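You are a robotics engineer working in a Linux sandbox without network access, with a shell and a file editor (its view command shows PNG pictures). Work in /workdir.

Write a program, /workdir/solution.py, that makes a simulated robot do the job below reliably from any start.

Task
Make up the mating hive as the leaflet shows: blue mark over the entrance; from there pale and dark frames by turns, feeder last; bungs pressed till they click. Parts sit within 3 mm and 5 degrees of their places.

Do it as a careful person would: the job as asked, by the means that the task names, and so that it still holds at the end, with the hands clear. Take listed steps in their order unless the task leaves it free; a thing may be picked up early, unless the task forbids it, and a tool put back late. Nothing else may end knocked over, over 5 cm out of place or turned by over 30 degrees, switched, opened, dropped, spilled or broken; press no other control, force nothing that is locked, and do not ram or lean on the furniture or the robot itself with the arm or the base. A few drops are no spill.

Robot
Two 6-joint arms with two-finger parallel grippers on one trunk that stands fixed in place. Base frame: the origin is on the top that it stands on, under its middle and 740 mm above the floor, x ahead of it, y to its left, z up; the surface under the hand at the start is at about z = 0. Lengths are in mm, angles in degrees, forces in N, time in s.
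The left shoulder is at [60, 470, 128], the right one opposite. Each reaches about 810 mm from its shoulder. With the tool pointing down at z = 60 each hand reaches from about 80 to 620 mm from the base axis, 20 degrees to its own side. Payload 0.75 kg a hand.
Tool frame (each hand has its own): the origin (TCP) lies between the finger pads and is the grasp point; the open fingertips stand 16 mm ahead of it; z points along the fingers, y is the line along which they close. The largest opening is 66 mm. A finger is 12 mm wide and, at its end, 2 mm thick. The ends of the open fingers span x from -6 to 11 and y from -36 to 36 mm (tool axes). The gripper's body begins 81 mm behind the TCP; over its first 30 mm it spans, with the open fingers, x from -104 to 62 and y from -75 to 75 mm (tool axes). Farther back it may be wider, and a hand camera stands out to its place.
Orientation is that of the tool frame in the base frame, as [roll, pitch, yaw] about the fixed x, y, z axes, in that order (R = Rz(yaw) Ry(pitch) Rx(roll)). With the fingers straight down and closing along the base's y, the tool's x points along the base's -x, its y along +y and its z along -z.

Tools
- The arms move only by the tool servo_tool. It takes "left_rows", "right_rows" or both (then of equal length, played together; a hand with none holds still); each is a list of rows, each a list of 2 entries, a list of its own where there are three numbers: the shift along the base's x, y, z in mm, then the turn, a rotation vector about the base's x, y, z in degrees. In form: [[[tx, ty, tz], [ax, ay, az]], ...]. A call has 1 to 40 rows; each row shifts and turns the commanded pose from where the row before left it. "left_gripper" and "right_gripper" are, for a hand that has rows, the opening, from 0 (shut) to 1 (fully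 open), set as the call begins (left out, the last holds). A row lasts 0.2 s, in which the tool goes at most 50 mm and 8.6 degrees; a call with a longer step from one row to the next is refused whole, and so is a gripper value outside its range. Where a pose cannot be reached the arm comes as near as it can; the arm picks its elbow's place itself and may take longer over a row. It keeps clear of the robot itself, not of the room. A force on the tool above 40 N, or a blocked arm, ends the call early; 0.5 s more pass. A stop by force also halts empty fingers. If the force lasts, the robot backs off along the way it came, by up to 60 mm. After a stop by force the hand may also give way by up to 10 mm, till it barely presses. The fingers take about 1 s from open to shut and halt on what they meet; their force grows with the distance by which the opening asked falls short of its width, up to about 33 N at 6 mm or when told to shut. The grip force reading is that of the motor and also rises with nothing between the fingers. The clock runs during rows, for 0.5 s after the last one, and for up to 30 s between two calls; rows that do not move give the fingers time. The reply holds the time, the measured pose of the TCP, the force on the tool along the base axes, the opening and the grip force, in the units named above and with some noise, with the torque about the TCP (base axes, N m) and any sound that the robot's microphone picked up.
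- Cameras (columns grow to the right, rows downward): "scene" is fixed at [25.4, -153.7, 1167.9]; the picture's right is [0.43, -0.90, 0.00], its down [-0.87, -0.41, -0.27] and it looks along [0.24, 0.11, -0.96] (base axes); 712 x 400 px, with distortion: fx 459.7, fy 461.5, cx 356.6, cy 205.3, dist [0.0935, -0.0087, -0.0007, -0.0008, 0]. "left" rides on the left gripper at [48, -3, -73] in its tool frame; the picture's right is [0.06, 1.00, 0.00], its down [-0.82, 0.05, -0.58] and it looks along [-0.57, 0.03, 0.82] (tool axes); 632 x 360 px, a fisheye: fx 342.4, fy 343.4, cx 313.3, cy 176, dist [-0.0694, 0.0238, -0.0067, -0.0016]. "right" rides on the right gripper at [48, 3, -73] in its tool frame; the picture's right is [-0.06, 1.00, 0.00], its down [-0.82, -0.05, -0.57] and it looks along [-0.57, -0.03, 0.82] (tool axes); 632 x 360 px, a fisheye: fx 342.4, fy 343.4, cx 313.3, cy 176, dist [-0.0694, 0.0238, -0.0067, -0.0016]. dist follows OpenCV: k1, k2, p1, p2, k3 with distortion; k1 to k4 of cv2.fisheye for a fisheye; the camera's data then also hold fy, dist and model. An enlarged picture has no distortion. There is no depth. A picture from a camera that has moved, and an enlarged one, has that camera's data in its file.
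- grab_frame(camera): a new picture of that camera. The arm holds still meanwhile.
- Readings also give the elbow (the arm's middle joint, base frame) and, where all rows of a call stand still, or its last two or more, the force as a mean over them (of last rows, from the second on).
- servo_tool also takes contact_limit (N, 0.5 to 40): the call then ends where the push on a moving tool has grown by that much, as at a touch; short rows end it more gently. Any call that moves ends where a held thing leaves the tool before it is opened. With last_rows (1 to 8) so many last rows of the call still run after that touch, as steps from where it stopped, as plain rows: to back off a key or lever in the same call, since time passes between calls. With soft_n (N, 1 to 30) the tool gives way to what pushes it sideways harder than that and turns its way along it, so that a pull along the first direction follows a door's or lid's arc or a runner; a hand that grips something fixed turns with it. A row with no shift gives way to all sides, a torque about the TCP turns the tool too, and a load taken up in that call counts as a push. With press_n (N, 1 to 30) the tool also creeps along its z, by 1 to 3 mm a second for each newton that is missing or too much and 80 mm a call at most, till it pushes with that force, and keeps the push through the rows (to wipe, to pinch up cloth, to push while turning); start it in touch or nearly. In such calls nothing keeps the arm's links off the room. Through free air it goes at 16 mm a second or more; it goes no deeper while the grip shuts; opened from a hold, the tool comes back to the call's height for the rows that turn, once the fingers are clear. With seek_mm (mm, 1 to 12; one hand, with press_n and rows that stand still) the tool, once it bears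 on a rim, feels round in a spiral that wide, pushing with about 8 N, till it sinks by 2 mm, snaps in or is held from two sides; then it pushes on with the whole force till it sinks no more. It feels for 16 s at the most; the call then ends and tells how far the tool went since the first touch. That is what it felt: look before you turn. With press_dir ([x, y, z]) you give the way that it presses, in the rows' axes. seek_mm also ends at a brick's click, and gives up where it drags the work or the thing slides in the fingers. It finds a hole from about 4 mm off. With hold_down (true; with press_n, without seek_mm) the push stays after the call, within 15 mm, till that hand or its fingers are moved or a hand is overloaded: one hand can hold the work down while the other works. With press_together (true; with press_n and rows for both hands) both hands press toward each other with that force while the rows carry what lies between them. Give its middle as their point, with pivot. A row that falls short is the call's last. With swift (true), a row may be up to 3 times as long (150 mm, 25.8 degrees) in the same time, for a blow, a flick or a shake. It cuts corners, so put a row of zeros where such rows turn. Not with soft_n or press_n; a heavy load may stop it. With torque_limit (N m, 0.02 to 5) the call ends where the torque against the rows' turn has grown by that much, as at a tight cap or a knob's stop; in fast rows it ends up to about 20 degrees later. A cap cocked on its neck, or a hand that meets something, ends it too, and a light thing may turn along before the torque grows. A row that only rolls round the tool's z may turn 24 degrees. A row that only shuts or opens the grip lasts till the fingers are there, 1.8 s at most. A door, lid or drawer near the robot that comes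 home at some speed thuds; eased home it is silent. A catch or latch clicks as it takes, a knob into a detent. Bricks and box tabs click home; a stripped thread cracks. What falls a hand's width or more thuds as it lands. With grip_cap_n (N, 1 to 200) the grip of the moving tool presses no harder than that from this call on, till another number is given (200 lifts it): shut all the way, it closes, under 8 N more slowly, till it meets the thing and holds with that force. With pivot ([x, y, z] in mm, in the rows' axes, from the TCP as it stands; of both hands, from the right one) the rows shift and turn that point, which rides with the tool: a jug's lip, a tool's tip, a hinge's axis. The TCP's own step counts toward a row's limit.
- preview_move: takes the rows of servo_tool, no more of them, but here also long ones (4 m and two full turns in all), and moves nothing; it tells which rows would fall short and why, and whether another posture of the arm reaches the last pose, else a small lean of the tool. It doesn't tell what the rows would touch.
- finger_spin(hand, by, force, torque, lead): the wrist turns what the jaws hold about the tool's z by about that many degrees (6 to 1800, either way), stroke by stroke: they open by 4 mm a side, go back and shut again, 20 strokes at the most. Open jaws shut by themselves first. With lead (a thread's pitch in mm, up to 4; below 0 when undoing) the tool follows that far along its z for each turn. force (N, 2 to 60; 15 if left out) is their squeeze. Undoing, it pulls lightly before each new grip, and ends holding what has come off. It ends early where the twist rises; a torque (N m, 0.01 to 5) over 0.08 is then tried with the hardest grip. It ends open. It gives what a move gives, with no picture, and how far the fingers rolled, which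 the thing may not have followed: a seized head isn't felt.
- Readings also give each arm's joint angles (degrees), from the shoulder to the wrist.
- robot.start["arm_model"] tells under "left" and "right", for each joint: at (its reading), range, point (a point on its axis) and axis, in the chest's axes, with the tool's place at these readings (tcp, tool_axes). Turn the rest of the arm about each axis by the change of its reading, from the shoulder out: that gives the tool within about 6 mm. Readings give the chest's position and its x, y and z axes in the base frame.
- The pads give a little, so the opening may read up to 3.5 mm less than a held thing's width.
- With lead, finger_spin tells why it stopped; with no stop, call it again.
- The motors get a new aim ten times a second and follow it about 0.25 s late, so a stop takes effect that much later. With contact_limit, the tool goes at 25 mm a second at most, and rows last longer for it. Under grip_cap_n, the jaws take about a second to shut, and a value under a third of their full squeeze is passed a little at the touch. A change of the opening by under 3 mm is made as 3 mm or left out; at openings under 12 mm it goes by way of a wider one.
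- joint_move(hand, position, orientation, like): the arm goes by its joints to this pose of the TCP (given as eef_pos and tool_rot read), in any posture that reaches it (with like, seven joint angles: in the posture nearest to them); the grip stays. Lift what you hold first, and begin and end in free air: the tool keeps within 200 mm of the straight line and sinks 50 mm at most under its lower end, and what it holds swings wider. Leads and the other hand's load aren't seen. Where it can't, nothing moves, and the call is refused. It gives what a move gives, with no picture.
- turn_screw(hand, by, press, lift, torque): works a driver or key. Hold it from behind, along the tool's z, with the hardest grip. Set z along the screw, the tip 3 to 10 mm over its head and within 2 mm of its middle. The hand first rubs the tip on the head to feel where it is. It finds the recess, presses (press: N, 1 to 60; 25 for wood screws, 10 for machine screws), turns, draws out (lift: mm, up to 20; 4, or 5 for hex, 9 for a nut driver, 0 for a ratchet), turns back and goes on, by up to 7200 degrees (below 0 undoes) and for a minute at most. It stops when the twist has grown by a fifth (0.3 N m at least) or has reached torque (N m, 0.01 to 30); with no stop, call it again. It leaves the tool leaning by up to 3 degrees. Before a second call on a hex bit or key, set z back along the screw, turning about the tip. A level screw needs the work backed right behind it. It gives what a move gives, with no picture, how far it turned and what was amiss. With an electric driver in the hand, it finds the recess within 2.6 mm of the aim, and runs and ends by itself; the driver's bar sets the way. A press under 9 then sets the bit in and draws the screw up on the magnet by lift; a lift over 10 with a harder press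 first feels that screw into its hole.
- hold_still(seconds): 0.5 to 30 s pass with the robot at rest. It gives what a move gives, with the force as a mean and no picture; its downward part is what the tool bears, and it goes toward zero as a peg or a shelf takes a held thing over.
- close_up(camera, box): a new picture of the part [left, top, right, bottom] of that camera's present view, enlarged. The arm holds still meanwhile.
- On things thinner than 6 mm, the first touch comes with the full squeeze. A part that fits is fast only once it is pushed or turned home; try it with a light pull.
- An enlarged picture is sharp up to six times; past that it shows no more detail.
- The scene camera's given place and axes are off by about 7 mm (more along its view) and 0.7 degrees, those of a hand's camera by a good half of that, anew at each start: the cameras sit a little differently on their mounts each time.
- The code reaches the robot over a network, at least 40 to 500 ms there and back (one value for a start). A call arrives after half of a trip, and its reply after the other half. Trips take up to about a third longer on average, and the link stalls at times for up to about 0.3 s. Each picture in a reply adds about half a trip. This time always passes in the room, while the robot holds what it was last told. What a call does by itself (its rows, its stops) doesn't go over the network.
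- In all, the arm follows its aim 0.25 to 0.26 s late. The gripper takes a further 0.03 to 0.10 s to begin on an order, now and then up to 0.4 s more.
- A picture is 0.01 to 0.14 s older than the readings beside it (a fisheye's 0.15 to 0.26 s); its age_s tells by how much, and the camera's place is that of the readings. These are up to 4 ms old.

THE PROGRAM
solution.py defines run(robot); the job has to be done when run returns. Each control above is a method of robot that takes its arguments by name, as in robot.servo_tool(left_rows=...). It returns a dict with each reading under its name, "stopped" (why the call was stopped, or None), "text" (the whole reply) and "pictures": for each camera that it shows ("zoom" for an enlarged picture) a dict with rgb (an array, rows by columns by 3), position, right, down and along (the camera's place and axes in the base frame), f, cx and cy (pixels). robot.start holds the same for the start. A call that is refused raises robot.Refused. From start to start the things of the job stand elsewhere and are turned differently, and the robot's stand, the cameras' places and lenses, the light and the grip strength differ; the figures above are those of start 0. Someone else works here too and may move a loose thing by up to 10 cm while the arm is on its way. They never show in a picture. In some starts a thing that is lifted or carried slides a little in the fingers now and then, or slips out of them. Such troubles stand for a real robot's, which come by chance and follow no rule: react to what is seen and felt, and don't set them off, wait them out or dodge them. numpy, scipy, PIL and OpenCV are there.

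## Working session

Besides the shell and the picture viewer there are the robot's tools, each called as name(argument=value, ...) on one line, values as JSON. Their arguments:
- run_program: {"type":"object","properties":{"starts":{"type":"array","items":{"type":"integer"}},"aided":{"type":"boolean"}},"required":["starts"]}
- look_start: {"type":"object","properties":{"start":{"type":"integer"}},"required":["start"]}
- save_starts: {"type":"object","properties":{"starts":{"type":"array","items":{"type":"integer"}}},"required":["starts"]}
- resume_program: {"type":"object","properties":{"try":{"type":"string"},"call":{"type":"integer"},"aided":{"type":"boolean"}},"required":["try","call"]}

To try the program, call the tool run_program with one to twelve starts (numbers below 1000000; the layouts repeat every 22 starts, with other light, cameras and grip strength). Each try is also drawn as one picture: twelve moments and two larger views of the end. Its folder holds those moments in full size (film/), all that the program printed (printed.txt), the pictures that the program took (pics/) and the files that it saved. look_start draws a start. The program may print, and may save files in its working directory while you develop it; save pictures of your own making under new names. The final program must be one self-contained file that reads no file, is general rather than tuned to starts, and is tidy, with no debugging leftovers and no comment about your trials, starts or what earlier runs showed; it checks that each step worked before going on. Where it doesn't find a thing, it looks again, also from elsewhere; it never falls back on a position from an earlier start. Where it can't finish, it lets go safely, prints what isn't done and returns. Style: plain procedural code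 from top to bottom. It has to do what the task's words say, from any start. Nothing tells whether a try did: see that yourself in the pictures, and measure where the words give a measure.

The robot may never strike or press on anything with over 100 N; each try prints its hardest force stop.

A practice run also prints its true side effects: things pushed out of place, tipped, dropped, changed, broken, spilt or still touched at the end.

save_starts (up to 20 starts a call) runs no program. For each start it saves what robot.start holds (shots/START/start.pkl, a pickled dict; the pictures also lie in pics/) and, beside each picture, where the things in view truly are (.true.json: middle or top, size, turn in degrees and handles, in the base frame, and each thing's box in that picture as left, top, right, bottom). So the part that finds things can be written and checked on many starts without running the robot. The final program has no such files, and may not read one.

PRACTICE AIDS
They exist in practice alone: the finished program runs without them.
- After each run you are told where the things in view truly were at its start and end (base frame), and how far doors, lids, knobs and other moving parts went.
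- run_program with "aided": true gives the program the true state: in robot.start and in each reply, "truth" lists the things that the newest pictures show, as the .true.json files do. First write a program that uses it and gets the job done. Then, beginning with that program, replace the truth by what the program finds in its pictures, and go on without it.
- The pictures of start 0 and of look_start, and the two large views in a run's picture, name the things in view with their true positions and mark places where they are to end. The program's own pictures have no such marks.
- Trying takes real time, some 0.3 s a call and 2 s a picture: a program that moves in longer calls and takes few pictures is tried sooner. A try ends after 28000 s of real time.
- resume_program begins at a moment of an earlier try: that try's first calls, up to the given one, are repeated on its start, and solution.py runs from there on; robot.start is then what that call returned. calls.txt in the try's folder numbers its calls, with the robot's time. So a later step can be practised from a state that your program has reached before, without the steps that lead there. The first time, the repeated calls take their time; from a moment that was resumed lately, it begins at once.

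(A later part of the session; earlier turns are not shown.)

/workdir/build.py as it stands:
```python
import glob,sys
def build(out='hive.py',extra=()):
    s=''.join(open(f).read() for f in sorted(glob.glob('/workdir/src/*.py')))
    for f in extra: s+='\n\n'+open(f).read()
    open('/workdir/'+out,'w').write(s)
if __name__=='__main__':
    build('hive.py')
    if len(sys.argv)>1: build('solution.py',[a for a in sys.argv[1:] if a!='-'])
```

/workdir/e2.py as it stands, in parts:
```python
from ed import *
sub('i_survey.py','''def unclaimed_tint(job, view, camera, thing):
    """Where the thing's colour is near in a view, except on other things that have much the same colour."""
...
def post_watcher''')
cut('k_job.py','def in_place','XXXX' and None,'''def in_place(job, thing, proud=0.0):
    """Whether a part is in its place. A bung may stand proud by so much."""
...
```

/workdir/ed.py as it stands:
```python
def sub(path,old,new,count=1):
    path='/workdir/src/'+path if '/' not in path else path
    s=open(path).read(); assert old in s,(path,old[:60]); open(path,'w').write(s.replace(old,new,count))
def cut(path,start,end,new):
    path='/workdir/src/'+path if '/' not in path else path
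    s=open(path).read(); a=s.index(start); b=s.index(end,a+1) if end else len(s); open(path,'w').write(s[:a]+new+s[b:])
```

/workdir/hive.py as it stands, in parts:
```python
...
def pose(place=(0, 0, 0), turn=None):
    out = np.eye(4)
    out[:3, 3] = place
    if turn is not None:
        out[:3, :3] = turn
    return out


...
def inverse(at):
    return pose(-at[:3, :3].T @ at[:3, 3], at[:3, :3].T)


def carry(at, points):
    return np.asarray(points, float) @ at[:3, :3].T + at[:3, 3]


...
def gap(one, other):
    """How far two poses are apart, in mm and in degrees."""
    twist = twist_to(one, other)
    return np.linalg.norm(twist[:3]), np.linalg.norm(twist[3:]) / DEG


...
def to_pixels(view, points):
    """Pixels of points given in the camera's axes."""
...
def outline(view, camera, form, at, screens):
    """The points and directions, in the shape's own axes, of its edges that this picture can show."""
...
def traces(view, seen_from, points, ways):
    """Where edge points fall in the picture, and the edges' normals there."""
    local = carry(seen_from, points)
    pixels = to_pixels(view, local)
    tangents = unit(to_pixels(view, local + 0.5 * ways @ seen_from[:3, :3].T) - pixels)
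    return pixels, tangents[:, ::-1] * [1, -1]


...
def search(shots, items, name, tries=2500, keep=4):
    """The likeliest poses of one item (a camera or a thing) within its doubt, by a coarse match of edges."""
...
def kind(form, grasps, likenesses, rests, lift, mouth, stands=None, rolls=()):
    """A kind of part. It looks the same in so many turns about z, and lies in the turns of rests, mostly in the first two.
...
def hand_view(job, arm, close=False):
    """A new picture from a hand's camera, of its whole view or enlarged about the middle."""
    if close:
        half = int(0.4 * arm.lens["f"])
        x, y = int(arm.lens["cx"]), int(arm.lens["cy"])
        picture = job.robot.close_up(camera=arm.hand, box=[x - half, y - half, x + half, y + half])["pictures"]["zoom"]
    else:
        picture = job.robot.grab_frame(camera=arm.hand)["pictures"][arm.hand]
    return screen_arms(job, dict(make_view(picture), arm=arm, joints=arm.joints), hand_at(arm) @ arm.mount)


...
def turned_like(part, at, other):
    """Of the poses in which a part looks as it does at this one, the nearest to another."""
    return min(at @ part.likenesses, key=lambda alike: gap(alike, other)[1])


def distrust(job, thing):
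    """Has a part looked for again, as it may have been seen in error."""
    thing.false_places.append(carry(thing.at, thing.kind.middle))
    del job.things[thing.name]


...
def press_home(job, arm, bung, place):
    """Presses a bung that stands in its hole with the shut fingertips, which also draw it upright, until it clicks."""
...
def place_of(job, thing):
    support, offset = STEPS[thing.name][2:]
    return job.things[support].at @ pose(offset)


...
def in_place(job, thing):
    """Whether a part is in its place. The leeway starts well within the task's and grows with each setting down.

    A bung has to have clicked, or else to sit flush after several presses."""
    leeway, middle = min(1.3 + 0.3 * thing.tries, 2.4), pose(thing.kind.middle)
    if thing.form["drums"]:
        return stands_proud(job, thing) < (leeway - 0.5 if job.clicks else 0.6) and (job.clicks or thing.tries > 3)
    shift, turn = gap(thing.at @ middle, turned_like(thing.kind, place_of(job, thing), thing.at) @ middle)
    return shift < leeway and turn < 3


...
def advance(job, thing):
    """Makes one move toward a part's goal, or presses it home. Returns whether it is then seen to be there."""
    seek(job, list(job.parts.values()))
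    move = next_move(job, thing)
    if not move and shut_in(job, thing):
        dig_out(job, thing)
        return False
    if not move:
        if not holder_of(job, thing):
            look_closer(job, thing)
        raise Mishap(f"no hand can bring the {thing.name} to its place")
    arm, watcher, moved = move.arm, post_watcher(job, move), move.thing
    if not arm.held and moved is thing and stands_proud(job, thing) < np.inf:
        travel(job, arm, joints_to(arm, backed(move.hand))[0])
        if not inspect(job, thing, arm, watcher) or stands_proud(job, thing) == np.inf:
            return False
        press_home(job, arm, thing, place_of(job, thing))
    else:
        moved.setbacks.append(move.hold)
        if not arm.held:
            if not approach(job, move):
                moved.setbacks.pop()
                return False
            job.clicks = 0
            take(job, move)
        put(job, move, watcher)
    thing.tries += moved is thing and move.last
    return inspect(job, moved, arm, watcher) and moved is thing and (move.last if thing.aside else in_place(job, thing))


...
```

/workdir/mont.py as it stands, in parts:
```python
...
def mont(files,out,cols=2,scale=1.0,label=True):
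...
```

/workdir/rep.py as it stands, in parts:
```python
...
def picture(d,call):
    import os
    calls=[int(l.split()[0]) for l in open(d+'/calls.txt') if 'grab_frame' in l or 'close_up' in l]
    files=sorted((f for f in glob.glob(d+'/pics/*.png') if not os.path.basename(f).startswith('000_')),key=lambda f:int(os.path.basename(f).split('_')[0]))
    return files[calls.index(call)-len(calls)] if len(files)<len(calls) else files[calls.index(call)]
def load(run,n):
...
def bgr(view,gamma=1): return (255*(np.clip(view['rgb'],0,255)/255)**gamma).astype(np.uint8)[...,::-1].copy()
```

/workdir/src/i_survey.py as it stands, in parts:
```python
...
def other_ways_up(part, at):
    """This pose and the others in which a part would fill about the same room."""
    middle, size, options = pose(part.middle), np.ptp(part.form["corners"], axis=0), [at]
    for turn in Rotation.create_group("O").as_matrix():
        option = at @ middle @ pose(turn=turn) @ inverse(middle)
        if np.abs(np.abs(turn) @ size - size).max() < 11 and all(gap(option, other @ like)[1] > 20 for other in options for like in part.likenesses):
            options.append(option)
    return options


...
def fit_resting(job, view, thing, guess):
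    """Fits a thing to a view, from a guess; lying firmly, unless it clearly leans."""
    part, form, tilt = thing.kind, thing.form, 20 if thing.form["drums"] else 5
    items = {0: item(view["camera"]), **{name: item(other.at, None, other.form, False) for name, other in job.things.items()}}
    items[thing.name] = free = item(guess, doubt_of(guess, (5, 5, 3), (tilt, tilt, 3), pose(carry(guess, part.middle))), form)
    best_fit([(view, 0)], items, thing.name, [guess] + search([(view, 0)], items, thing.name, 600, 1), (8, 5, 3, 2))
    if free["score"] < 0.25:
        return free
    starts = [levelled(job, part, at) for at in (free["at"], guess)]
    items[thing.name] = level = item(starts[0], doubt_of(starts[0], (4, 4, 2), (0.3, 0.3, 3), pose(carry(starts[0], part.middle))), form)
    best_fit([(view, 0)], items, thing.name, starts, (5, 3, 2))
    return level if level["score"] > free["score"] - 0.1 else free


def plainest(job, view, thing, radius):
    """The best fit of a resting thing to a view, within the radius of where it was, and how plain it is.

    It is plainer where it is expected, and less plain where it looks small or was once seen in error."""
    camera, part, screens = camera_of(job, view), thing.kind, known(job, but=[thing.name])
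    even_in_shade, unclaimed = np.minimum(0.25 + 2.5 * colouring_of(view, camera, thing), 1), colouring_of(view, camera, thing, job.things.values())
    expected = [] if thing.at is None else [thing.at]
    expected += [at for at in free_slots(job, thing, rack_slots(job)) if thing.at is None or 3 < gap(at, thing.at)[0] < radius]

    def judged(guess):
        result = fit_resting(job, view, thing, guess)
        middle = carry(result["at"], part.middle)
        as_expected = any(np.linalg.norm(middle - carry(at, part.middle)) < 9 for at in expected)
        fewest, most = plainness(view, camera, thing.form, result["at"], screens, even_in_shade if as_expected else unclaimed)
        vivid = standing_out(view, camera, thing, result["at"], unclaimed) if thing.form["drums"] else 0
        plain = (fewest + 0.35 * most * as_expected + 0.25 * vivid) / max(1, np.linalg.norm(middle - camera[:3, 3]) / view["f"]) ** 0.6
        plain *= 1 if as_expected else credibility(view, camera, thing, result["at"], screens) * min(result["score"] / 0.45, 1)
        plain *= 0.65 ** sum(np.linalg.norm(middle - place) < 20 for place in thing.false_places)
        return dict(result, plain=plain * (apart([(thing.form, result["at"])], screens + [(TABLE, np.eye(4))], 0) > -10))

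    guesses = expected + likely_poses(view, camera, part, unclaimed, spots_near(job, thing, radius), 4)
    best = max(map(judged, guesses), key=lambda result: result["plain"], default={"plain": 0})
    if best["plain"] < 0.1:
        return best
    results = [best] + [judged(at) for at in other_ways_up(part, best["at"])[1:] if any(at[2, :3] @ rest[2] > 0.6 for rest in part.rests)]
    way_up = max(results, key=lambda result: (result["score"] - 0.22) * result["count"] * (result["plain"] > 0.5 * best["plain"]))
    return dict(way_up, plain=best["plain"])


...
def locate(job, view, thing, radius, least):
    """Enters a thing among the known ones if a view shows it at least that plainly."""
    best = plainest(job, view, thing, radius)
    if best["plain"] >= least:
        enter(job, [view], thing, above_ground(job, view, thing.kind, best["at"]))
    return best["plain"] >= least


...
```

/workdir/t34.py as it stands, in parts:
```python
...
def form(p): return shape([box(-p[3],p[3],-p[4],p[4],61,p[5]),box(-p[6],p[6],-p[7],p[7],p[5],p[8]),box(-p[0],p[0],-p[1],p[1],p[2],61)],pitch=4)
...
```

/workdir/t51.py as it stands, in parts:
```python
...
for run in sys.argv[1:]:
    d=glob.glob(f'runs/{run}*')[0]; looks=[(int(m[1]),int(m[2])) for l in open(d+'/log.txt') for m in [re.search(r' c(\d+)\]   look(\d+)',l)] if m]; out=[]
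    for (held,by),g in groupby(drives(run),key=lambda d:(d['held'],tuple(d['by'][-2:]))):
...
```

View /workdir/v/b63.png

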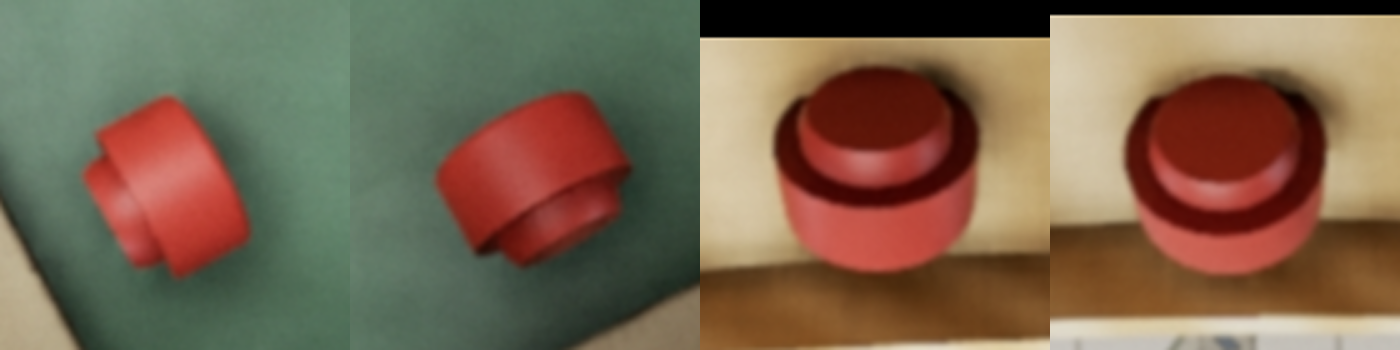

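```bash
cd /workdir; cp -r src src_ctx10; cat > e14.py <<'E'
from ed import *
sub('i_survey.py','''    for turn in Rotation.create_group("O").as_matrix():
        option = at @ middle @ pose(turn=turn) @ inverse(middle)
        if np.abs(np.abs(turn) @ size - size).max() < 11 and all(gap(option, other @ like)[1] > 20 for other in options for like in part.likenesses):
            options.append(option)
    return options
''','''    for turn in Rotation.create_group("I" if part.form["drums"] else "O").as_matrix():
        option = at @ middle @ pose(turn=turn) @ inverse(middle)
        if part.form["drums"]:
            new = all(option[:3, 2] @ other[:3, 2] < 0.95 for other in options)
        else:
            new = np.abs(np.abs(turn) @ size - size).max() < 11 and all(gap(option, turned_like(part, other, option))[1] > 20 for other in options)
        options += [option] if new else []
    return options
''')
sub('i_survey.py','''    part, form, tilt = thing.kind, thing.form, 20 if thing.form["drums"] else 5
''','''    part, form = thing.kind, thing.form
    tilt, yaw = (20, 20) if form["drums"] else (5, 3)
''')
sub('i_survey.py','(tilt, tilt, 3)','(tilt, tilt, yaw)')
sub('i_survey.py','(0.3, 0.3, 3)','(0.3, 0.3, yaw)')
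sub('i_survey.py','''[1:] if any(at[2, :3] @ rest[2] > 0.6 for rest in part.rests)]
''','''[1:]
                        if thing.form["drums"] or any(at[2, :3] @ rest[2] > 0.6 for rest in part.rests)]
''')
E
PYTHONPATH=/workdir python3 e14.py; python3 build.py; cat > t64.py <<'E'
from rep import *
import sys,time,re
cases=[]
for d in sorted(glob.glob('runs/03[6-9]*')+glob.glob('runs/04[03]*')):
    for l in open(d+'/log.txt'):
        m=re.search(r'locate(\d+) ([lrs]) (\w+ bung)',l)
        if m and m[2]!='s': cases.append((d[5:],int(m[1])))
k=int(sys.argv[1]); cases=cases[::-1][k::2]; tiles=[]; out=[]; t00=time.time()
for run,n in cases:
    if time.time()-t00>60: break
    job,views,thing,st=load(run,n); v=views[0]; t0=time.time()
    old=hive.fit_resting; log=[]
    def spy(job,view,thing,guess):
        r=old(job,view,thing,guess); log.append(r); return r
    hive.fit_resting=spy; b=plainest(job,v,thing,st['radius']); hive.fit_resting=old
    if 'at' not in b: continue
    log.sort(key=lambda r:-(r['score']-.12)*r['count']); top=[]
    for r in log:
        if len(top)<3 and all(r['at'][:3,2]@o['at'][:3,2]<.8 for o in top): top.append(r)
    f=lambda r:f"{r['at'][:3,2].round(1)} {r['count']}/{r['score']:.2f}"
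    print(run[1:3]+run[9:],n,f'{time.time()-t0:.1f}s',f(b),f"p{b['plain']:.2f} |",' ; '.join(f(r)+f"={(r['score']-.12)*r['count']:.0f}" for r in top),flush=True)
    c=to_pixels(v,carry(inverse(v['camera'])@b['at'],thing.kind.middle)).astype(int)
    im=cv2.copyMakeBorder(bgr(v),60,60,60,60,0)[c[1]:c[1]+120,c[0]:c[0]+120]; im=cv2.resize(im,(180,180),interpolation=cv2.INTER_CUBIC)
    p,w=outline(v,v['camera'],thing.form,top[0]['at'],[])
    for q in traces(v,inverse(v['camera'])@top[0]['at'],p,w)[0]: cv2.circle(im,tuple(np.round(((q-c+60.5)*1.5-.5)*16).astype(int)),10,(255,255,0),-1,cv2.LINE_AA,4)
    cv2.putText(im,f'{run[1:3]+run[9:]} {n}',(2,12),0,.45,(255,255,255)); tiles.append(im)
tiles+=[tiles[0]*0]*(-len(tiles)%8)
cv2.imwrite(f'v/b64_{k}.png',np.vstack([np.hstack(tiles[i:i+8]) for i in range(0,len(tiles),8)]))
E
export OMP_NUM_THREADS=1 OPENBLAS_NUM_THREADS=1; (timeout 90 python3 t64.py 0 > /tmp/a0 2>&1 & timeout 90 python3 t64.py 1 > /tmp/a1 2>&1; wait); cat /tmp/a0 /tmp/a1; python3 -c "
import cv2,numpy as np
cv2.imwrite('v/b64.png',np.vstack([cv2.imread(f'v/b64_{k}.png') for k in (0,1)]))"
```

```text
4320 115 4.0s [-0. -0.  1.] 46/0.75 p1.18 | [ 0.  0. -1.] 93/0.43=29 ; [-0. -0.  1.] 46/0.75=29 ; [-0.3 -0.8 -0.5] 109/0.30=20
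43133 120 4.3s [ 0. -0.  1.] 58/0.69 p1.07 | [ 0. -0.  1.] 58/0.69=33 ; [ 0.  0. -1.] 116/0.39=32 ; [0.5 0.7 0.6] 57/0.48=20
43133 107 4.1s [ 0.  0. -1.] 117/0.57 p1.22 | [ 0.  0. -1.] 117/0.57=53 ; [-0. -0.  1.] 59/0.73=36 ; [-0.3 -0.9  0.3] 71/0.42=21
43133 101 4.4s [-0.1  0.1 -1. ] 92/0.76 p0.75 | [-0.1  0.1 -1. ] 92/0.76=59 ; [ 0. -0.  1.] 47/0.79=32 ; [-1.  -0.   0.1] 88/0.23=10
43115 115 3.8s [ 1.  -0.  -0.1] 102/0.59 p1.13 | [ 1.  -0.  -0.1] 102/0.59=48 ; [-1.  -0.   0.1] 50/0.80=34 ; [ 0.3 -0.  -1. ] 89/0.37=23
43115 109 3.9s [ 1.   0.  -0.1] 97/0.54 p0.71 | [ 1.   0.  -0.1] 97/0.54=41 ; [-1.  -0.   0.1] 67/0.53=28 ; [0.8 0.1 0.6] 73/0.35=17
43115 101 3.3s [-1. -0. -0.] 60/0.58 p0.54 | [-1. -0. -0.] 60/0.58=28 ; [1. 0. 0.] 56/0.40=15 ; [ 0.  -0.8  0.6] 66/0.31=13
43111 133 3.3s [-0. -0.  1.] 58/0.67 p1.05 | [-0. -0.  1.] 58/0.67=32 ; [ 0.  0. -1.] 114/0.39=31 ; [0.6 0.5 0.6] 58/0.43=18
43111 122 3.0s [ 1.  -0.1 -0. ] 68/0.51 p0.84 | [ 1.  -0.1 -0. ] 68/0.51=27 ; [-1.   0.1  0. ] 74/0.44=24 ; [-0.2 -1.  -0.2] 110/0.25=14
43111 114 3.2s [-0.  0. -1.] 116/0.54 p1.24 | [-0.  0. -1.] 116/0.54=48 ; [ 0. -0.  1.] 58/0.74=36 ; [0.9 0.1 0.3] 68/0.39=18
3878 494 3.7s [ 0. -0.  1.] 34/0.76 p0.74 | [ 0. -0.  1.] 34/0.76=22 ; [-0.  0. -1.] 86/0.32=17 ; [-0.9  0.3  0.2] 49/0.44=16
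3878 483 3.4s [ 0. -0.  1.] 47/0.75 p1.18 | [ 0. -0.  1.] 47/0.75=29 ; [-0.  0. -1.] 94/0.42=28 ; [ 0.4 -0.7  0.6] 79/0.28=13
3878 46 1.3s [ 0.1  1.  -0.2] 114/0.22 p0.07 | [ 0.6 -0.1  0.8] 72/0.31=14 ; [ 0.1  1.  -0.2] 114/0.22=11 ; [ 1.  -0.1 -0. ] 15/0.36=4
3878 42 0.9s [-0.9  0.4 -0.2] 71/0.22 p0.05 | [0.1 0.6 0.8] 65/0.33=14 ; [-0.9  0.4 -0.2] 71/0.22=7 ; [0.4 0.9 0. ] 23/0.41=7
3878 38 4.4s [-0.8  0.5 -0.3] 75/0.51 p0.17 | [ 0.8 -0.   0.6] 90/0.50=34 ; [-0.8  0.5 -0.3] 75/0.51=29 ; [0.4 0.4 0.8] 74/0.43=23
3878 34 3.9s [-0.9 -0.2 -0.3] 55/0.42 p0.19 | [-0.8  0.6 -0. ] 69/0.42=21 ; [-0.9 -0.2 -0.3] 55/0.42=17 ; [-0.6  0.2 -0.8] 71/0.31=14
3878 30 3.7s [1.  0.  0.3] 64/0.47 p0.11 | [-0.9 -0.2 -0.4] 85/0.39=23 ; [1.  0.  0.3] 64/0.47=22 ; [ 0.6 -0.8 -0. ] 112/0.30=21
3878 26 1.0s [0.1 1.  0.2] 88/0.32 p0.06 | [0.1 1.  0.2] 88/0.32=18 ; [0.3 0.3 0.9] 74/0.31=14 ; [-0.8  0.6 -0.2] 70/0.20=5
3861 188 3.6s [0. 0. 1.] 58/0.76 p1.21 | [0. 0. 1.] 58/0.76=37 ; [-0. -0. -1.] 114/0.42=34 ; [-0.6 -0.5  0.6] 57/0.43=18
4320 107 4.2s [-0.  0.  1.] 34/0.81 p1.17 | [-0.  0.  1.] 34/0.81=23 ; [ 0. -0. -1.] 79/0.40=22 ; [-0.6  0.5  0.6] 74/0.28=12
43133 112 4.0s [ 0.5  0.9 -0. ] 69/0.41 p0.81 | [ 0.5  0.9 -0. ] 71/0.40=20 ; [-0.4 -0.8  0.4] 76/0.36=18 ; [-0.9  0.5 -0. ] 72/0.33=15
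43133 104 4.7s [ 0.  0. -1.] 118/0.57 p1.21 | [ 0.  0. -1.] 118/0.57=53 ; [-0. -0.  1.] 58/0.76=37 ; [-0.7 -0.4  0.6] 58/0.38=15
43115 151 4.3s [-0.5 -0.9 -0. ] 58/0.66 p0.97 | [-0.5 -0.9 -0. ] 58/0.66=31 ; [0.5 0.9 0. ] 117/0.35=27 ; [ 0.3 -0.9  0.3] 67/0.45=22
43115 112 3.8s [ 1.   0.  -0.1] 103/0.59 p1.08 | [ 1.   0.  -0.1] 103/0.59=48 ; [-1.  -0.   0.1] 57/0.79=38 ; [ 0.6  0.  -0.8] 75/0.33=16
43115 104 3.4s [-1. -0. -0.] 89/0.45 p0.73 | [-1. -0. -0.] 89/0.45=30 ; [1.  0.  0.1] 55/0.49=20 ; [-0.2 -0.4 -0.9] 115/0.19=8
43115 93 3.3s [-0. -0.  1.] 47/0.79 p1.24 | [-0. -0.  1.] 47/0.79=32 ; [ 0.  0. -1.] 94/0.44=30 ; [-0.7  0.4  0.6] 79/0.33=17
43111 125 2.9s [ 1.  -0.1  0. ] 59/0.58 p0.92 | [ 1.  -0.1  0. ] 59/0.58=27 ; [-1.   0.1 -0. ] 114/0.32=23 ; [0.3 0.1 0.9] 58/0.44=19
43111 119 3.1s [ 1.  0. -0.] 69/0.34 p0.71 | [-1.  0. -0.] 112/0.27=17 ; [ 1.  0. -0.] 69/0.34=16 ; [ 0.1  1.  -0. ] 94/0.28=15
3878 497 3.2s [0. 0. 1.] 57/0.75 p1.13 | [0. 0. 1.] 57/0.75=36 ; [-0. -0. -1.] 115/0.40=32 ; [-0.7 -0.4  0.6] 57/0.56=25
3878 486 3.4s [ 0. -0.  1.] 47/0.83 p1.24 | [ 0. -0.  1.] 47/0.83=33 ; [-0.  0. -1.] 94/0.46=32 ; [ 0.8 -0.3  0.5] 77/0.23=9
3878 49 3.7s [-0.1  0.  -1. ] 49/0.67 p0.39 | [-0.1  0.  -1. ] 49/0.67=27 ; [-0.2  0.9 -0.5] 65/0.53=27 ; [ 0. -0.  1.] 46/0.66=25
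3878 45 2.9s [-0.5  0.7 -0.5] 48/0.63 p0.39 | [-0.5  0.7 -0.5] 48/0.63=25 ; [-0.2  1.  -0. ] 49/0.55=21 ; [0. 0. 1.] 30/0.71=18
3878 41 0.9s [-0.9  0.5  0.1] 72/0.29 p0.04 | [-0.9  0.5  0.1] 72/0.29=12 ; [0. 0. 1.] 71/0.20=5
3878 37 3.6s [ 0.   0.8 -0.6] 34/0.70 p0.11 | [ 0.   0.8 -0.6] 34/0.70=20 ; [-0.1 -0.8  0.6] 44/0.49=16 ; [-0.8 -0.2 -0.6] 48/0.45=16
3878 33 1.0s [-0.7  0.8  0. ] 68/0.39 p0.08 | [-0.7  0.8  0. ] 68/0.39=18 ; [-0.  0.  1.] 74/0.21=7 ; [0.9 0.3 0. ] 0/0.00=-0
3878 29 1.1s [ 0. -0.  1.] 71/0.26 p0.06 | [ 0. -0.  1.] 71/0.26=10 ; [ 0.9  0.4 -0.1] 65/0.22=7 ; [-0.7  0.7  0.1] 43/0.21=4
3878 25 0.9s [-0.6  0.8  0. ] 58/0.36 p0.07 | [-0.2  1.   0. ] 91/0.29=15 ; [-0.8  0.6 -0.3] 72/0.31=14 ; [-0.2 -0.3  0.9] 66/0.24=8
3861 180 3.7s [ 0.8  0.6 -0. ] 72/0.34 p0.70 | [-0.9 -0.5 -0. ] 112/0.29=19 ; [ 0.8  0.6 -0. ] 73/0.34=16 ; [-0.6  0.8 -0. ] 88/0.29=15
3861 157 3.4s [-0.  0.  1.] 47/0.82 p1.27 | [-0.  0.  1.] 47/0.82=33 ; [ 0. -0. -1.] 96/0.45=32 ; [-0.7  0.4  0.6] 77/0.31=15
```

View /workdir/v/b64.png

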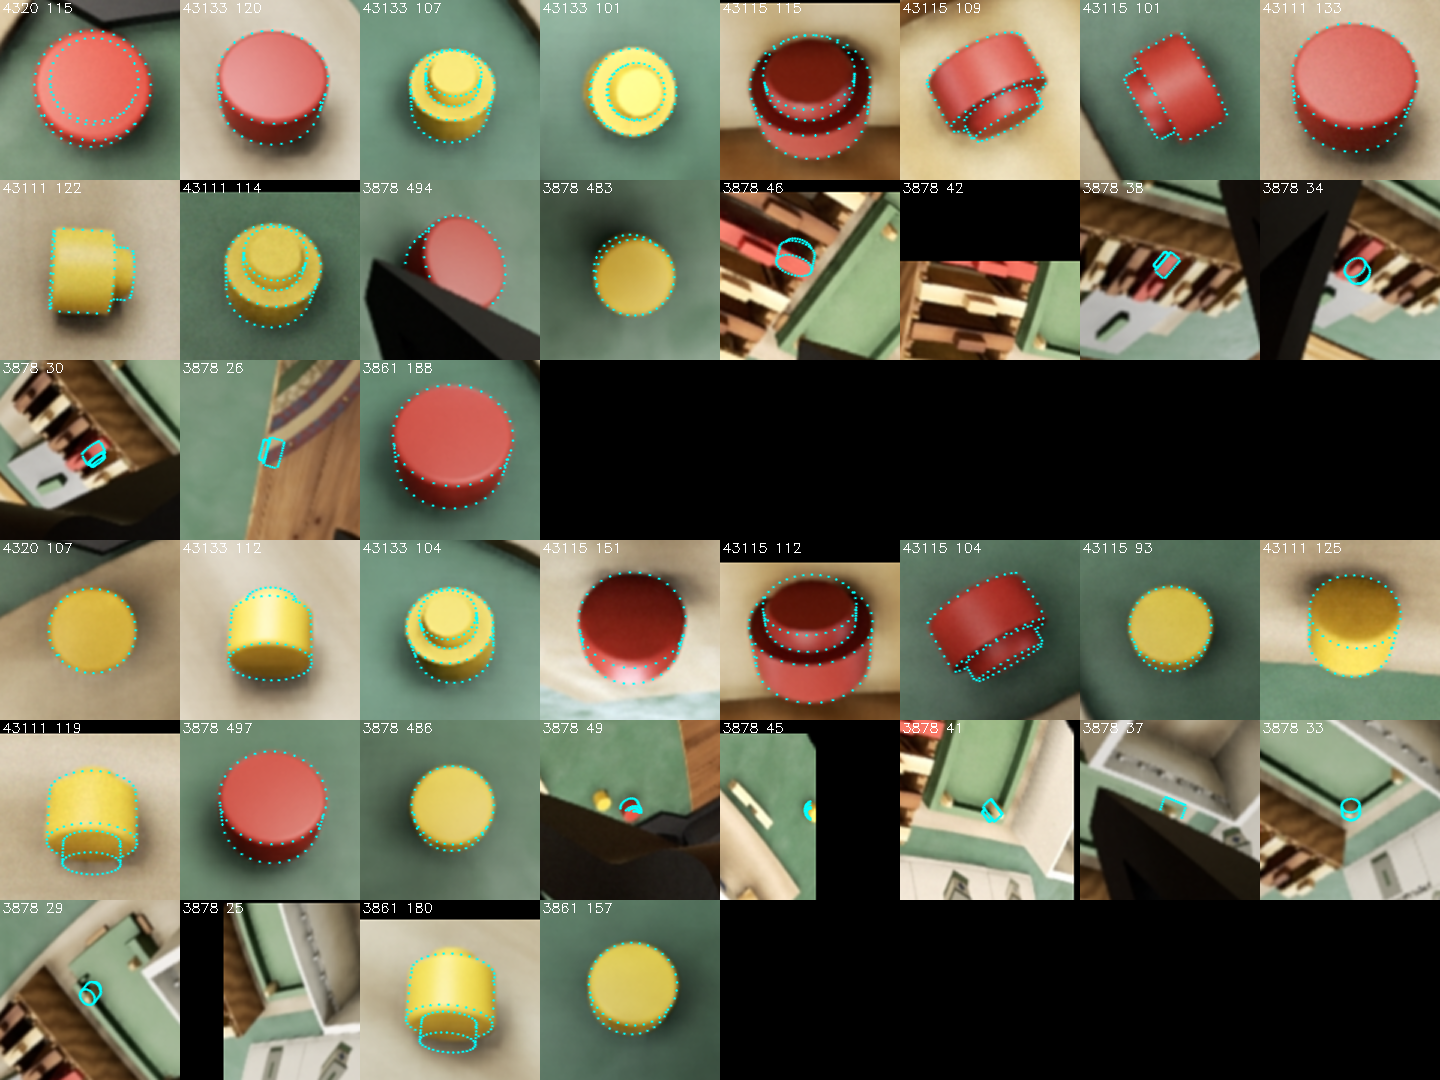

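```bash
cd /workdir; cat > e15.py <<'E'
from ed import *
sub('k_job.py','''        press_home(job, arm, thing, place_of(job, thing))
''','''        press_home(job, arm, thing, place_of(job, thing))
        if thing.tries > 1 and not (job.clicks or thing.fallen):
            distrust(job, thing)
            return False
''')
sub('k_job.py','''or else to sit flush after several presses."""''','''or else to sit flush after several presses and a look from all sides, as at a fallen part."""''')
sub('k_job.py','''(job.clicks or thing.tries > 3)''','''(job.clicks or (thing.fallen and thing.tries > 3))''')
E
PYTHONPATH=/workdir python3 e15.py; python3 build.py; python3 build.py -; python3 undef.py hive.py | grep -v "unused local"; python3 -c "import solution"; diff solution.py solution_clean_042.py; cp solution.py solution_clean_044.py; df -h /workdir | tail -1
```

```text
unused globals ['bung_grasps', 'frame_grasps', 'run']
1346c1346
<     for turn in Rotation.create_group("I" if part.form["drums"] else "O").as_matrix():
---
>     for turn in Rotation.create_group("O").as_matrix():
1348,1352c1348,1349
<         if part.form["drums"]:
<             new = all(option[:3, 2] @ other[:3, 2] < 0.95 for other in options)
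<         else:
<             new = np.abs(np.abs(turn) @ size - size).max() < 11 and all(gap(option, turned_like(part, other, option))[1] > 20 for other in options)
<         options += [option] if new else []
---
>         if np.abs(np.abs(turn) @ size - size).max() < 11 and all(gap(option, other @ like)[1] > 20 for other in options for like in part.likenesses):
>             options.append(option)
1382,1383c1379
<     part, form = thing.kind, thing.form
<     tilt, yaw = (20, 20) if form["drums"] else (5, 3)
---
>     part, form, tilt = thing.kind, thing.form, 20 if thing.form["drums"] else 5
1385c1381
<     items[thing.name] = free = item(guess, doubt_of(guess, (5, 5, 3), (tilt, tilt, yaw), pose(carry(guess, part.middle))), form)
---
>     items[thing.name] = free = item(guess, doubt_of(guess, (5, 5, 3), (tilt, tilt, 3), pose(carry(guess, part.middle))), form)
1390c1386
<     items[thing.name] = level = item(starts[0], doubt_of(starts[0], (4, 4, 2), (0.3, 0.3, yaw), pose(carry(starts[0], part.middle))), form)
---
>     items[thing.name] = level = item(starts[0], doubt_of(starts[0], (4, 4, 2), (0.3, 0.3, 3), pose(carry(starts[0], part.middle))), form)
1419,1420c1415
<     results = [best] + [judged(at) for at in other_ways_up(part, best["at"])[1:]
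<                         if thing.form["drums"] or any(at[2, :3] @ rest[2] > 0.6 for rest in part.rests)]
---
>     results = [best] + [judged(at) for at in other_ways_up(part, best["at"])[1:] if any(at[2, :3] @ rest[2] > 0.6 for rest in part.rests)]
1881c1876
<     A bung has to have clicked, or else to sit flush after several presses and a look from all sides, as at a fallen part."""
---
>     A bung has to have clicked, or else to sit flush after several presses."""
1884c1879
<         return stands_proud(job, thing) < (leeway - 0.5 if job.clicks else 0.6) and (job.clicks or (thing.fallen and thing.tries > 3))
---
>         return stands_proud(job, thing) < (leeway - 0.5 if job.clicks else 0.6) and (job.clicks or thing.tries > 3)
1971,1973d1965
<         if thing.tries > 1 and not (job.clicks or thing.fallen):
<             distrust(job, thing)
<             return False
/dev/vda        252G  6.3G   75G   8% /
```

run_program(starts=[221,222,224,225])

```text
start 221: the program ran to its end; ended at 1116 s after 609 calls; force stops 0; side effects: none; picture: runs/044_start221/film.png
truly, at the start (base frame, mm): entrance block middle [222.0, 139.0, 15.0], turned -151.0 degrees; hive body middle [405.0, 125.0, 59.0], turned -90.0 degrees; pale wax frame middle [417.0, -225.0, 56.0], turned -90.0 degrees; dark comb frame middle [249.0, -225.0, 56.0], turned -90.0 degrees; pale wax frame middle [291.0, -225.0, 56.0], turned -90.0 degrees; dark comb frame middle [333.0, -225.0, 56.0], turned -90.0 degrees; pale wax frame middle [501.0, -225.0, 56.0], turned -90.0 degrees; dark comb frame middle [459.0, -225.0, 56.0], turned -90.0 degrees; frame feeder middle [375.0, -225.0, 56.0], turned -90.0 degrees; hive inner cover middle [476.0, 323.0, 23.0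], turned -159.0 degrees; hive roof middle [405.0, -405.0, 32.0], turned -90.0 degrees; feed bung middle [264.0, 319.0, 20.0], turned -38.0 degrees; queen cell bung middle [170.0, 266.0, 11.0], turned -70.0 degrees; hive floor middle [374.0, -50.0, 28.0], turned -90.0 degrees; hive work board middle [375.0, -50.0, 40.0], turned -90.0 degrees; hive leaflet middle [652.0, -78.0, 133.0], turned -89.0 degrees
truly, at the end (base frame, mm): entrance block middle [293.0, -48.0, 28.0], turned 90.0 degrees; hive body middle [391.0, -49.0, 86.0], turned -90.0 degrees; hive inner cover middle [391.0, -49.0, 147.0], turned -90.0 degrees; hive roof middle [391.0, -50.0, 167.0], turned 90.0 degrees; feed bung middle [453.0, -49.0, 147.0], turned 25.0 degrees

start 222: the program ran to its end; ended at 1245 s after 682 calls; force stops 0; side effects: none; picture: runs/044_start222/film.png
truly, at the start (base frame, mm): entrance block middle [229.0, 189.0, 16.0], turned -91.0 degrees; hive body middle [405.0, 125.0, 59.0], turned -90.0 degrees; pale wax frame middle [417.0, -225.0, 56.0], turned -90.0 degrees; dark comb frame middle [249.0, -225.0, 56.0], turned -90.0 degrees; pale wax frame middle [291.0, -225.0, 56.0], turned -90.0 degrees; dark comb frame middle [333.0, -225.0, 56.0], turned -90.0 degrees; pale wax frame middle [501.0, -225.0, 56.0], turned -90.0 degrees; dark comb frame middle [459.0, -225.0, 56.0], turned -90.0 degrees; frame feeder middle [375.0, -225.0, 56.0], turned -90.0 degrees; hive inner cover middle [417.0, 329.0, 23.0], turned -11.0 degrees; hive roof middle [498.0, -433.0, 29.0], turned 142.0 degrees; feed bung middle [237.0, 429.0, 11.0], turned -102.0 degrees; queen cell bung middle [172.0, 320.0, 11.0], turned 73.0 degrees; hive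 floor middle [374.0, -50.0, 28.0], turned -90.0 degrees; hive work board middle [375.0, -50.0, 40.0], turned -90.0 degrees; hive leaflet middle [669.0, -59.0, 133.0], turned -87.0 degrees
truly, at the end (base frame, mm): hive body middle [389.0, -51.0, 86.0], turned -90.0 degrees; hive inner cover middle [389.0, -51.0, 147.0], turned -90.0 degrees; hive roof middle [388.0, -51.0, 167.0], turned 90.0 degrees; feed bung middle [451.0, -51.0, 147.0], turned -23.0 degrees

start 224: the program ran to its end; ended at 1097 s after 549 calls; force stops 1, the hardest at 51 N; side effects: none; picture: runs/044_start224/film.png
truly, at the start (base frame, mm): entrance block middle [250.0, 125.0, 16.0], turned -90.0 degrees; hive body middle [405.0, 125.0, 59.0], turned -90.0 degrees; pale wax frame middle [417.0, -225.0, 56.0], turned -90.0 degrees; dark comb frame middle [249.0, -225.0, 56.0], turned -90.0 degrees; pale wax frame middle [291.0, -225.0, 56.0], turned -90.0 degrees; dark comb frame middle [333.0, -225.0, 56.0], turned -90.0 degrees; pale wax frame middle [501.0, -225.0, 56.0], turned -90.0 degrees; dark comb frame middle [459.0, -225.0, 56.0], turned -90.0 degrees; frame feeder middle [375.0, -225.0, 56.0], turned -90.0 degrees; hive inner cover middle [408.0, 336.0, 27.0], turned -56.0 degrees; hive roof middle [362.0, -434.0, 32.0], turned 108.0 degrees; feed bung middle [228.0, 382.0, 20.0], turned 142.0 degrees; queen cell bung middle [200.0, 281.0, 11.0], turned -95.0 degrees; hive floor middle [374.0, -50.0, 28.0], turned -90.0 degrees; hive work board middle [375.0, -50.0, 40.0], turned -90.0 degrees; hive leaflet middle [667.0, -17.0, 133.0], turned -87.0 degrees
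truly, at the end (base frame, mm): entrance block middle [293.0, -51.0, 28.0], turned 90.0 degrees; hive body middle [391.0, -51.0, 86.0], turned -90.0 degrees; hive inner cover middle [390.0, -51.0, 147.0], turned -90.0 degrees; hive roof middle [390.0, -52.0, 167.0], turned -90.0 degrees; feed bung middle [452.0, -50.0, 147.0], turned -133.0 degrees

start 225: the program ran to its end; ended at 1224 s after 601 calls; force stops 0; side effects: none; picture: runs/044_start225/film.png
truly, at the start (base frame, mm): entrance block middle [235.0, 180.0, 16.0], turned 118.0 degrees; hive body middle [405.0, 125.0, 59.0], turned -90.0 degrees; pale wax frame middle [417.0, -225.0, 56.0], turned -90.0 degrees; dark comb frame middle [249.0, -225.0, 56.0], turned -90.0 degrees; pale wax frame middle [291.0, -225.0, 56.0], turned -90.0 degrees; dark comb frame middle [333.0, -225.0, 56.0], turned -90.0 degrees; pale wax frame middle [501.0, -225.0, 56.0], turned -90.0 degrees; dark comb frame middle [459.0, -225.0, 56.0], turned -90.0 degrees; frame feeder middle [375.0, -225.0, 56.0], turned -90.0 degrees; hive inner cover middle [446.0, 335.0, 27.0], turned 159.0 degrees; hive roof middle [503.0, -419.0, 32.0], turned -66.0 degrees; feed bung middle [187.0, 329.0, 16.0], turned 91.0 degrees; queen cell bung middle [245.0, 425.0, 11.0], turned -152.0 degrees; hive floor middle [374.0, -50.0, 28.0], turned -90.0 degrees; hive work board middle [375.0, -50.0, 40.0], turned -90.0 degrees; hive leaflet middle [675.0, -14.0, 133.0], turned -88.0 degrees
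truly, at the end (base frame, mm): entrance block middle [294.0, -49.0, 28.0], turned 91.0 degrees; hive body middle [390.0, -50.0, 86.0], turned -90.0 degrees; hive inner cover middle [390.0, -50.0, 147.0], turned -90.0 degrees; hive roof middle [390.0, -50.0, 167.0], turned -90.0 degrees; feed bung middle [451.0, -50.0, 148.0], turned -3.0 degrees
```

```bash
cd /workdir; cat sheet.py; for d in runs/044*; do echo $d; cat $d/printed.txt; grep -c hold_still $d/calls.txt; grep -n hold_still $d/calls.txt | head; ls $d; done; head -5 runs/044_start224/calls.txt
```

```text
# contact sheet of a run's close-ups: python3 sheet.py RUN first last [step]
import sys,glob,os,cv2,numpy as np,mont
d=glob.glob(f'/workdir/runs/{sys.argv[1]}*')[0]; num=lambda f:int(os.path.basename(f).split('_')[0])
F=sorted(glob.glob(d+'/pics/*zoom.png'),key=num); a,b=int(sys.argv[2]),int(sys.argv[3]) or None; ims=[]
for f in F[a:b]:
    im=cv2.imread(f); h,w=im.shape[:2]; im=cv2.resize(im[:,max(0,(w-h)//2):(w+h)//2],(200,200),interpolation=cv2.INTER_AREA); cv2.putText(im,str(num(f)),(2,12),0,.4,(0,255,255),1); ims.append(im)
mont.mont(ims,sys.argv[4] if len(sys.argv)>4 else 'v/a.jpg',9)
runs/044_start221
0
calls.txt
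film
film.png
pics
printed.txt
solution.py
runs/044_start222
1
441:441 800.5 s hold_still
calls.txt
film
film.png
pics
printed.txt
solution.py
runs/044_start224
1
84:84 227.9 s hold_still
calls.txt
film
film.png
pics
printed.txt
solution.py
runs/044_start225
0
calls.txt
film
film.png
pics
printed.txt
solution.py
1 5.8 s servo_tool
2 6.7 s joint_move
3 12.6 s servo_tool
4 13.4 s joint_move
5 14.6 s servo_tool
```

View /workdir/runs/044_start224/film.png

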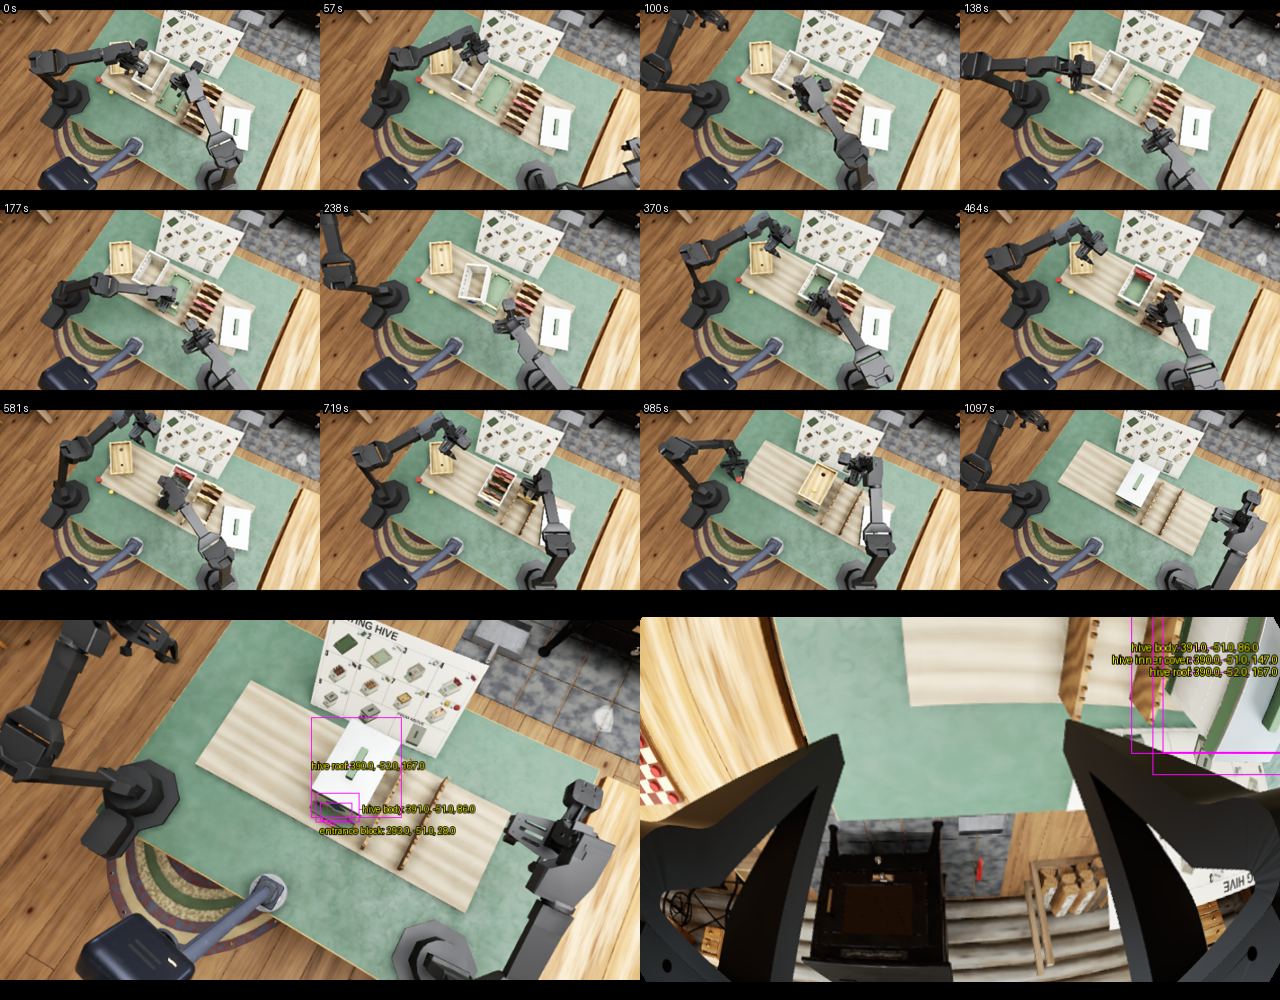

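```bash
cd /workdir; cat > around.py <<'E'
# pictures around a call: python3 around.py RUN first_call last_call out
import sys,glob,os,cv2,numpy as np,mont
d=glob.glob(f'/workdir/runs/{sys.argv[1]}*')[0]
L=[l.split() for l in open(d+'/calls.txt')]; calls=[(int(l[0]),l[1]) for l in L if l[3] in('grab_frame','close_up')]
files=sorted((f for f in glob.glob(d+'/pics/*.png') if not os.path.basename(f).startswith('000_')),key=lambda f:int(os.path.basename(f).split('_')[0]))
ims=[]
for (c,t),f in zip(calls[-len(files):],files):
    if int(sys.argv[2])<=c<=int(sys.argv[3]):
        im=cv2.imread(f); im=cv2.resize(im,(356,200),interpolation=cv2.INTER_AREA); cv2.putText(im,f'c{c} {t}s {os.path.basename(f)}',(2,14),0,.5,(0,255,255),1); ims.append(im)
mont.mont(ims,sys.argv[4],4)
E
sed -n 70,100p runs/044_start224/calls.txt | tr '\n' ';'; echo; sed -n 420,460p runs/044_start222/calls.txt | tr '\n' ';'; python3 around.py 044_start224 66 104 v/a1.jpg; python3 around.py 044_start222 415 475 v/a2.jpg
```

```text
70 202.6 s servo_tool;71 202.7 s grab_frame;72 206.7 s servo_tool;73 206.8 s grab_frame;74 210.3 s servo_tool;75 212.1 s servo_tool;76 214.1 s servo_tool;77 215.3 s servo_tool;78 216.5 s servo_tool;79 217.6 s servo_tool;80 219.4 s servo_tool;81 221.6 s servo_tool;82 224.6 s servo_tool;83 226.3 s servo_tool;84 227.9 s hold_still;85 228.7 s joint_move;86 229.5 s joint_move;87 238.4 s servo_tool;88 239.6 s servo_tool;89 244.9 s servo_tool;90 245.0 s close_up;91 245.2 s close_up;92 245.3 s close_up;93 245.4 s close_up;94 245.5 s close_up;95 245.6 s close_up;96 245.7 s close_up;97 245.9 s close_up;98 246.0 s close_up;99 251.9 s servo_tool;100 251.9 s grab_frame;
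420 773.9 s servo_tool;421 775.1 s servo_tool;422 776.5 s servo_tool;423 778.1 s servo_tool;424 779.5 s servo_tool;425 780.9 s servo_tool;426 781.0 s grab_frame;427 781.1 s close_up;428 783.6 s servo_tool;429 784.8 s servo_tool;430 786.0 s servo_tool;431 787.2 s servo_tool;432 788.6 s servo_tool;433 790.0 s servo_tool;434 791.2 s servo_tool;435 791.3 s grab_frame;436 791.4 s close_up;437 793.9 s servo_tool;438 795.5 s servo_tool;439 797.1 s servo_tool;440 798.9 s servo_tool;441 800.5 s hold_still;442 801.3 s joint_move;443 804.9 s servo_tool;444 805.7 s joint_move;445 810.6 s servo_tool;446 812.1 s servo_tool;447 812.2 s grab_frame;448 814.2 s servo_tool;449 816.8 s servo_tool;450 816.9 s grab_frame;451 818.6 s servo_tool;452 820.0 s servo_tool;453 821.2 s servo_tool;454 822.6 s servo_tool;455 823.8 s servo_tool;456 825.0 s servo_tool;457 826.2 s servo_tool;458 827.6 s servo_tool;459 829.0 s servo_tool;460 830.8 s servo_tool;
```

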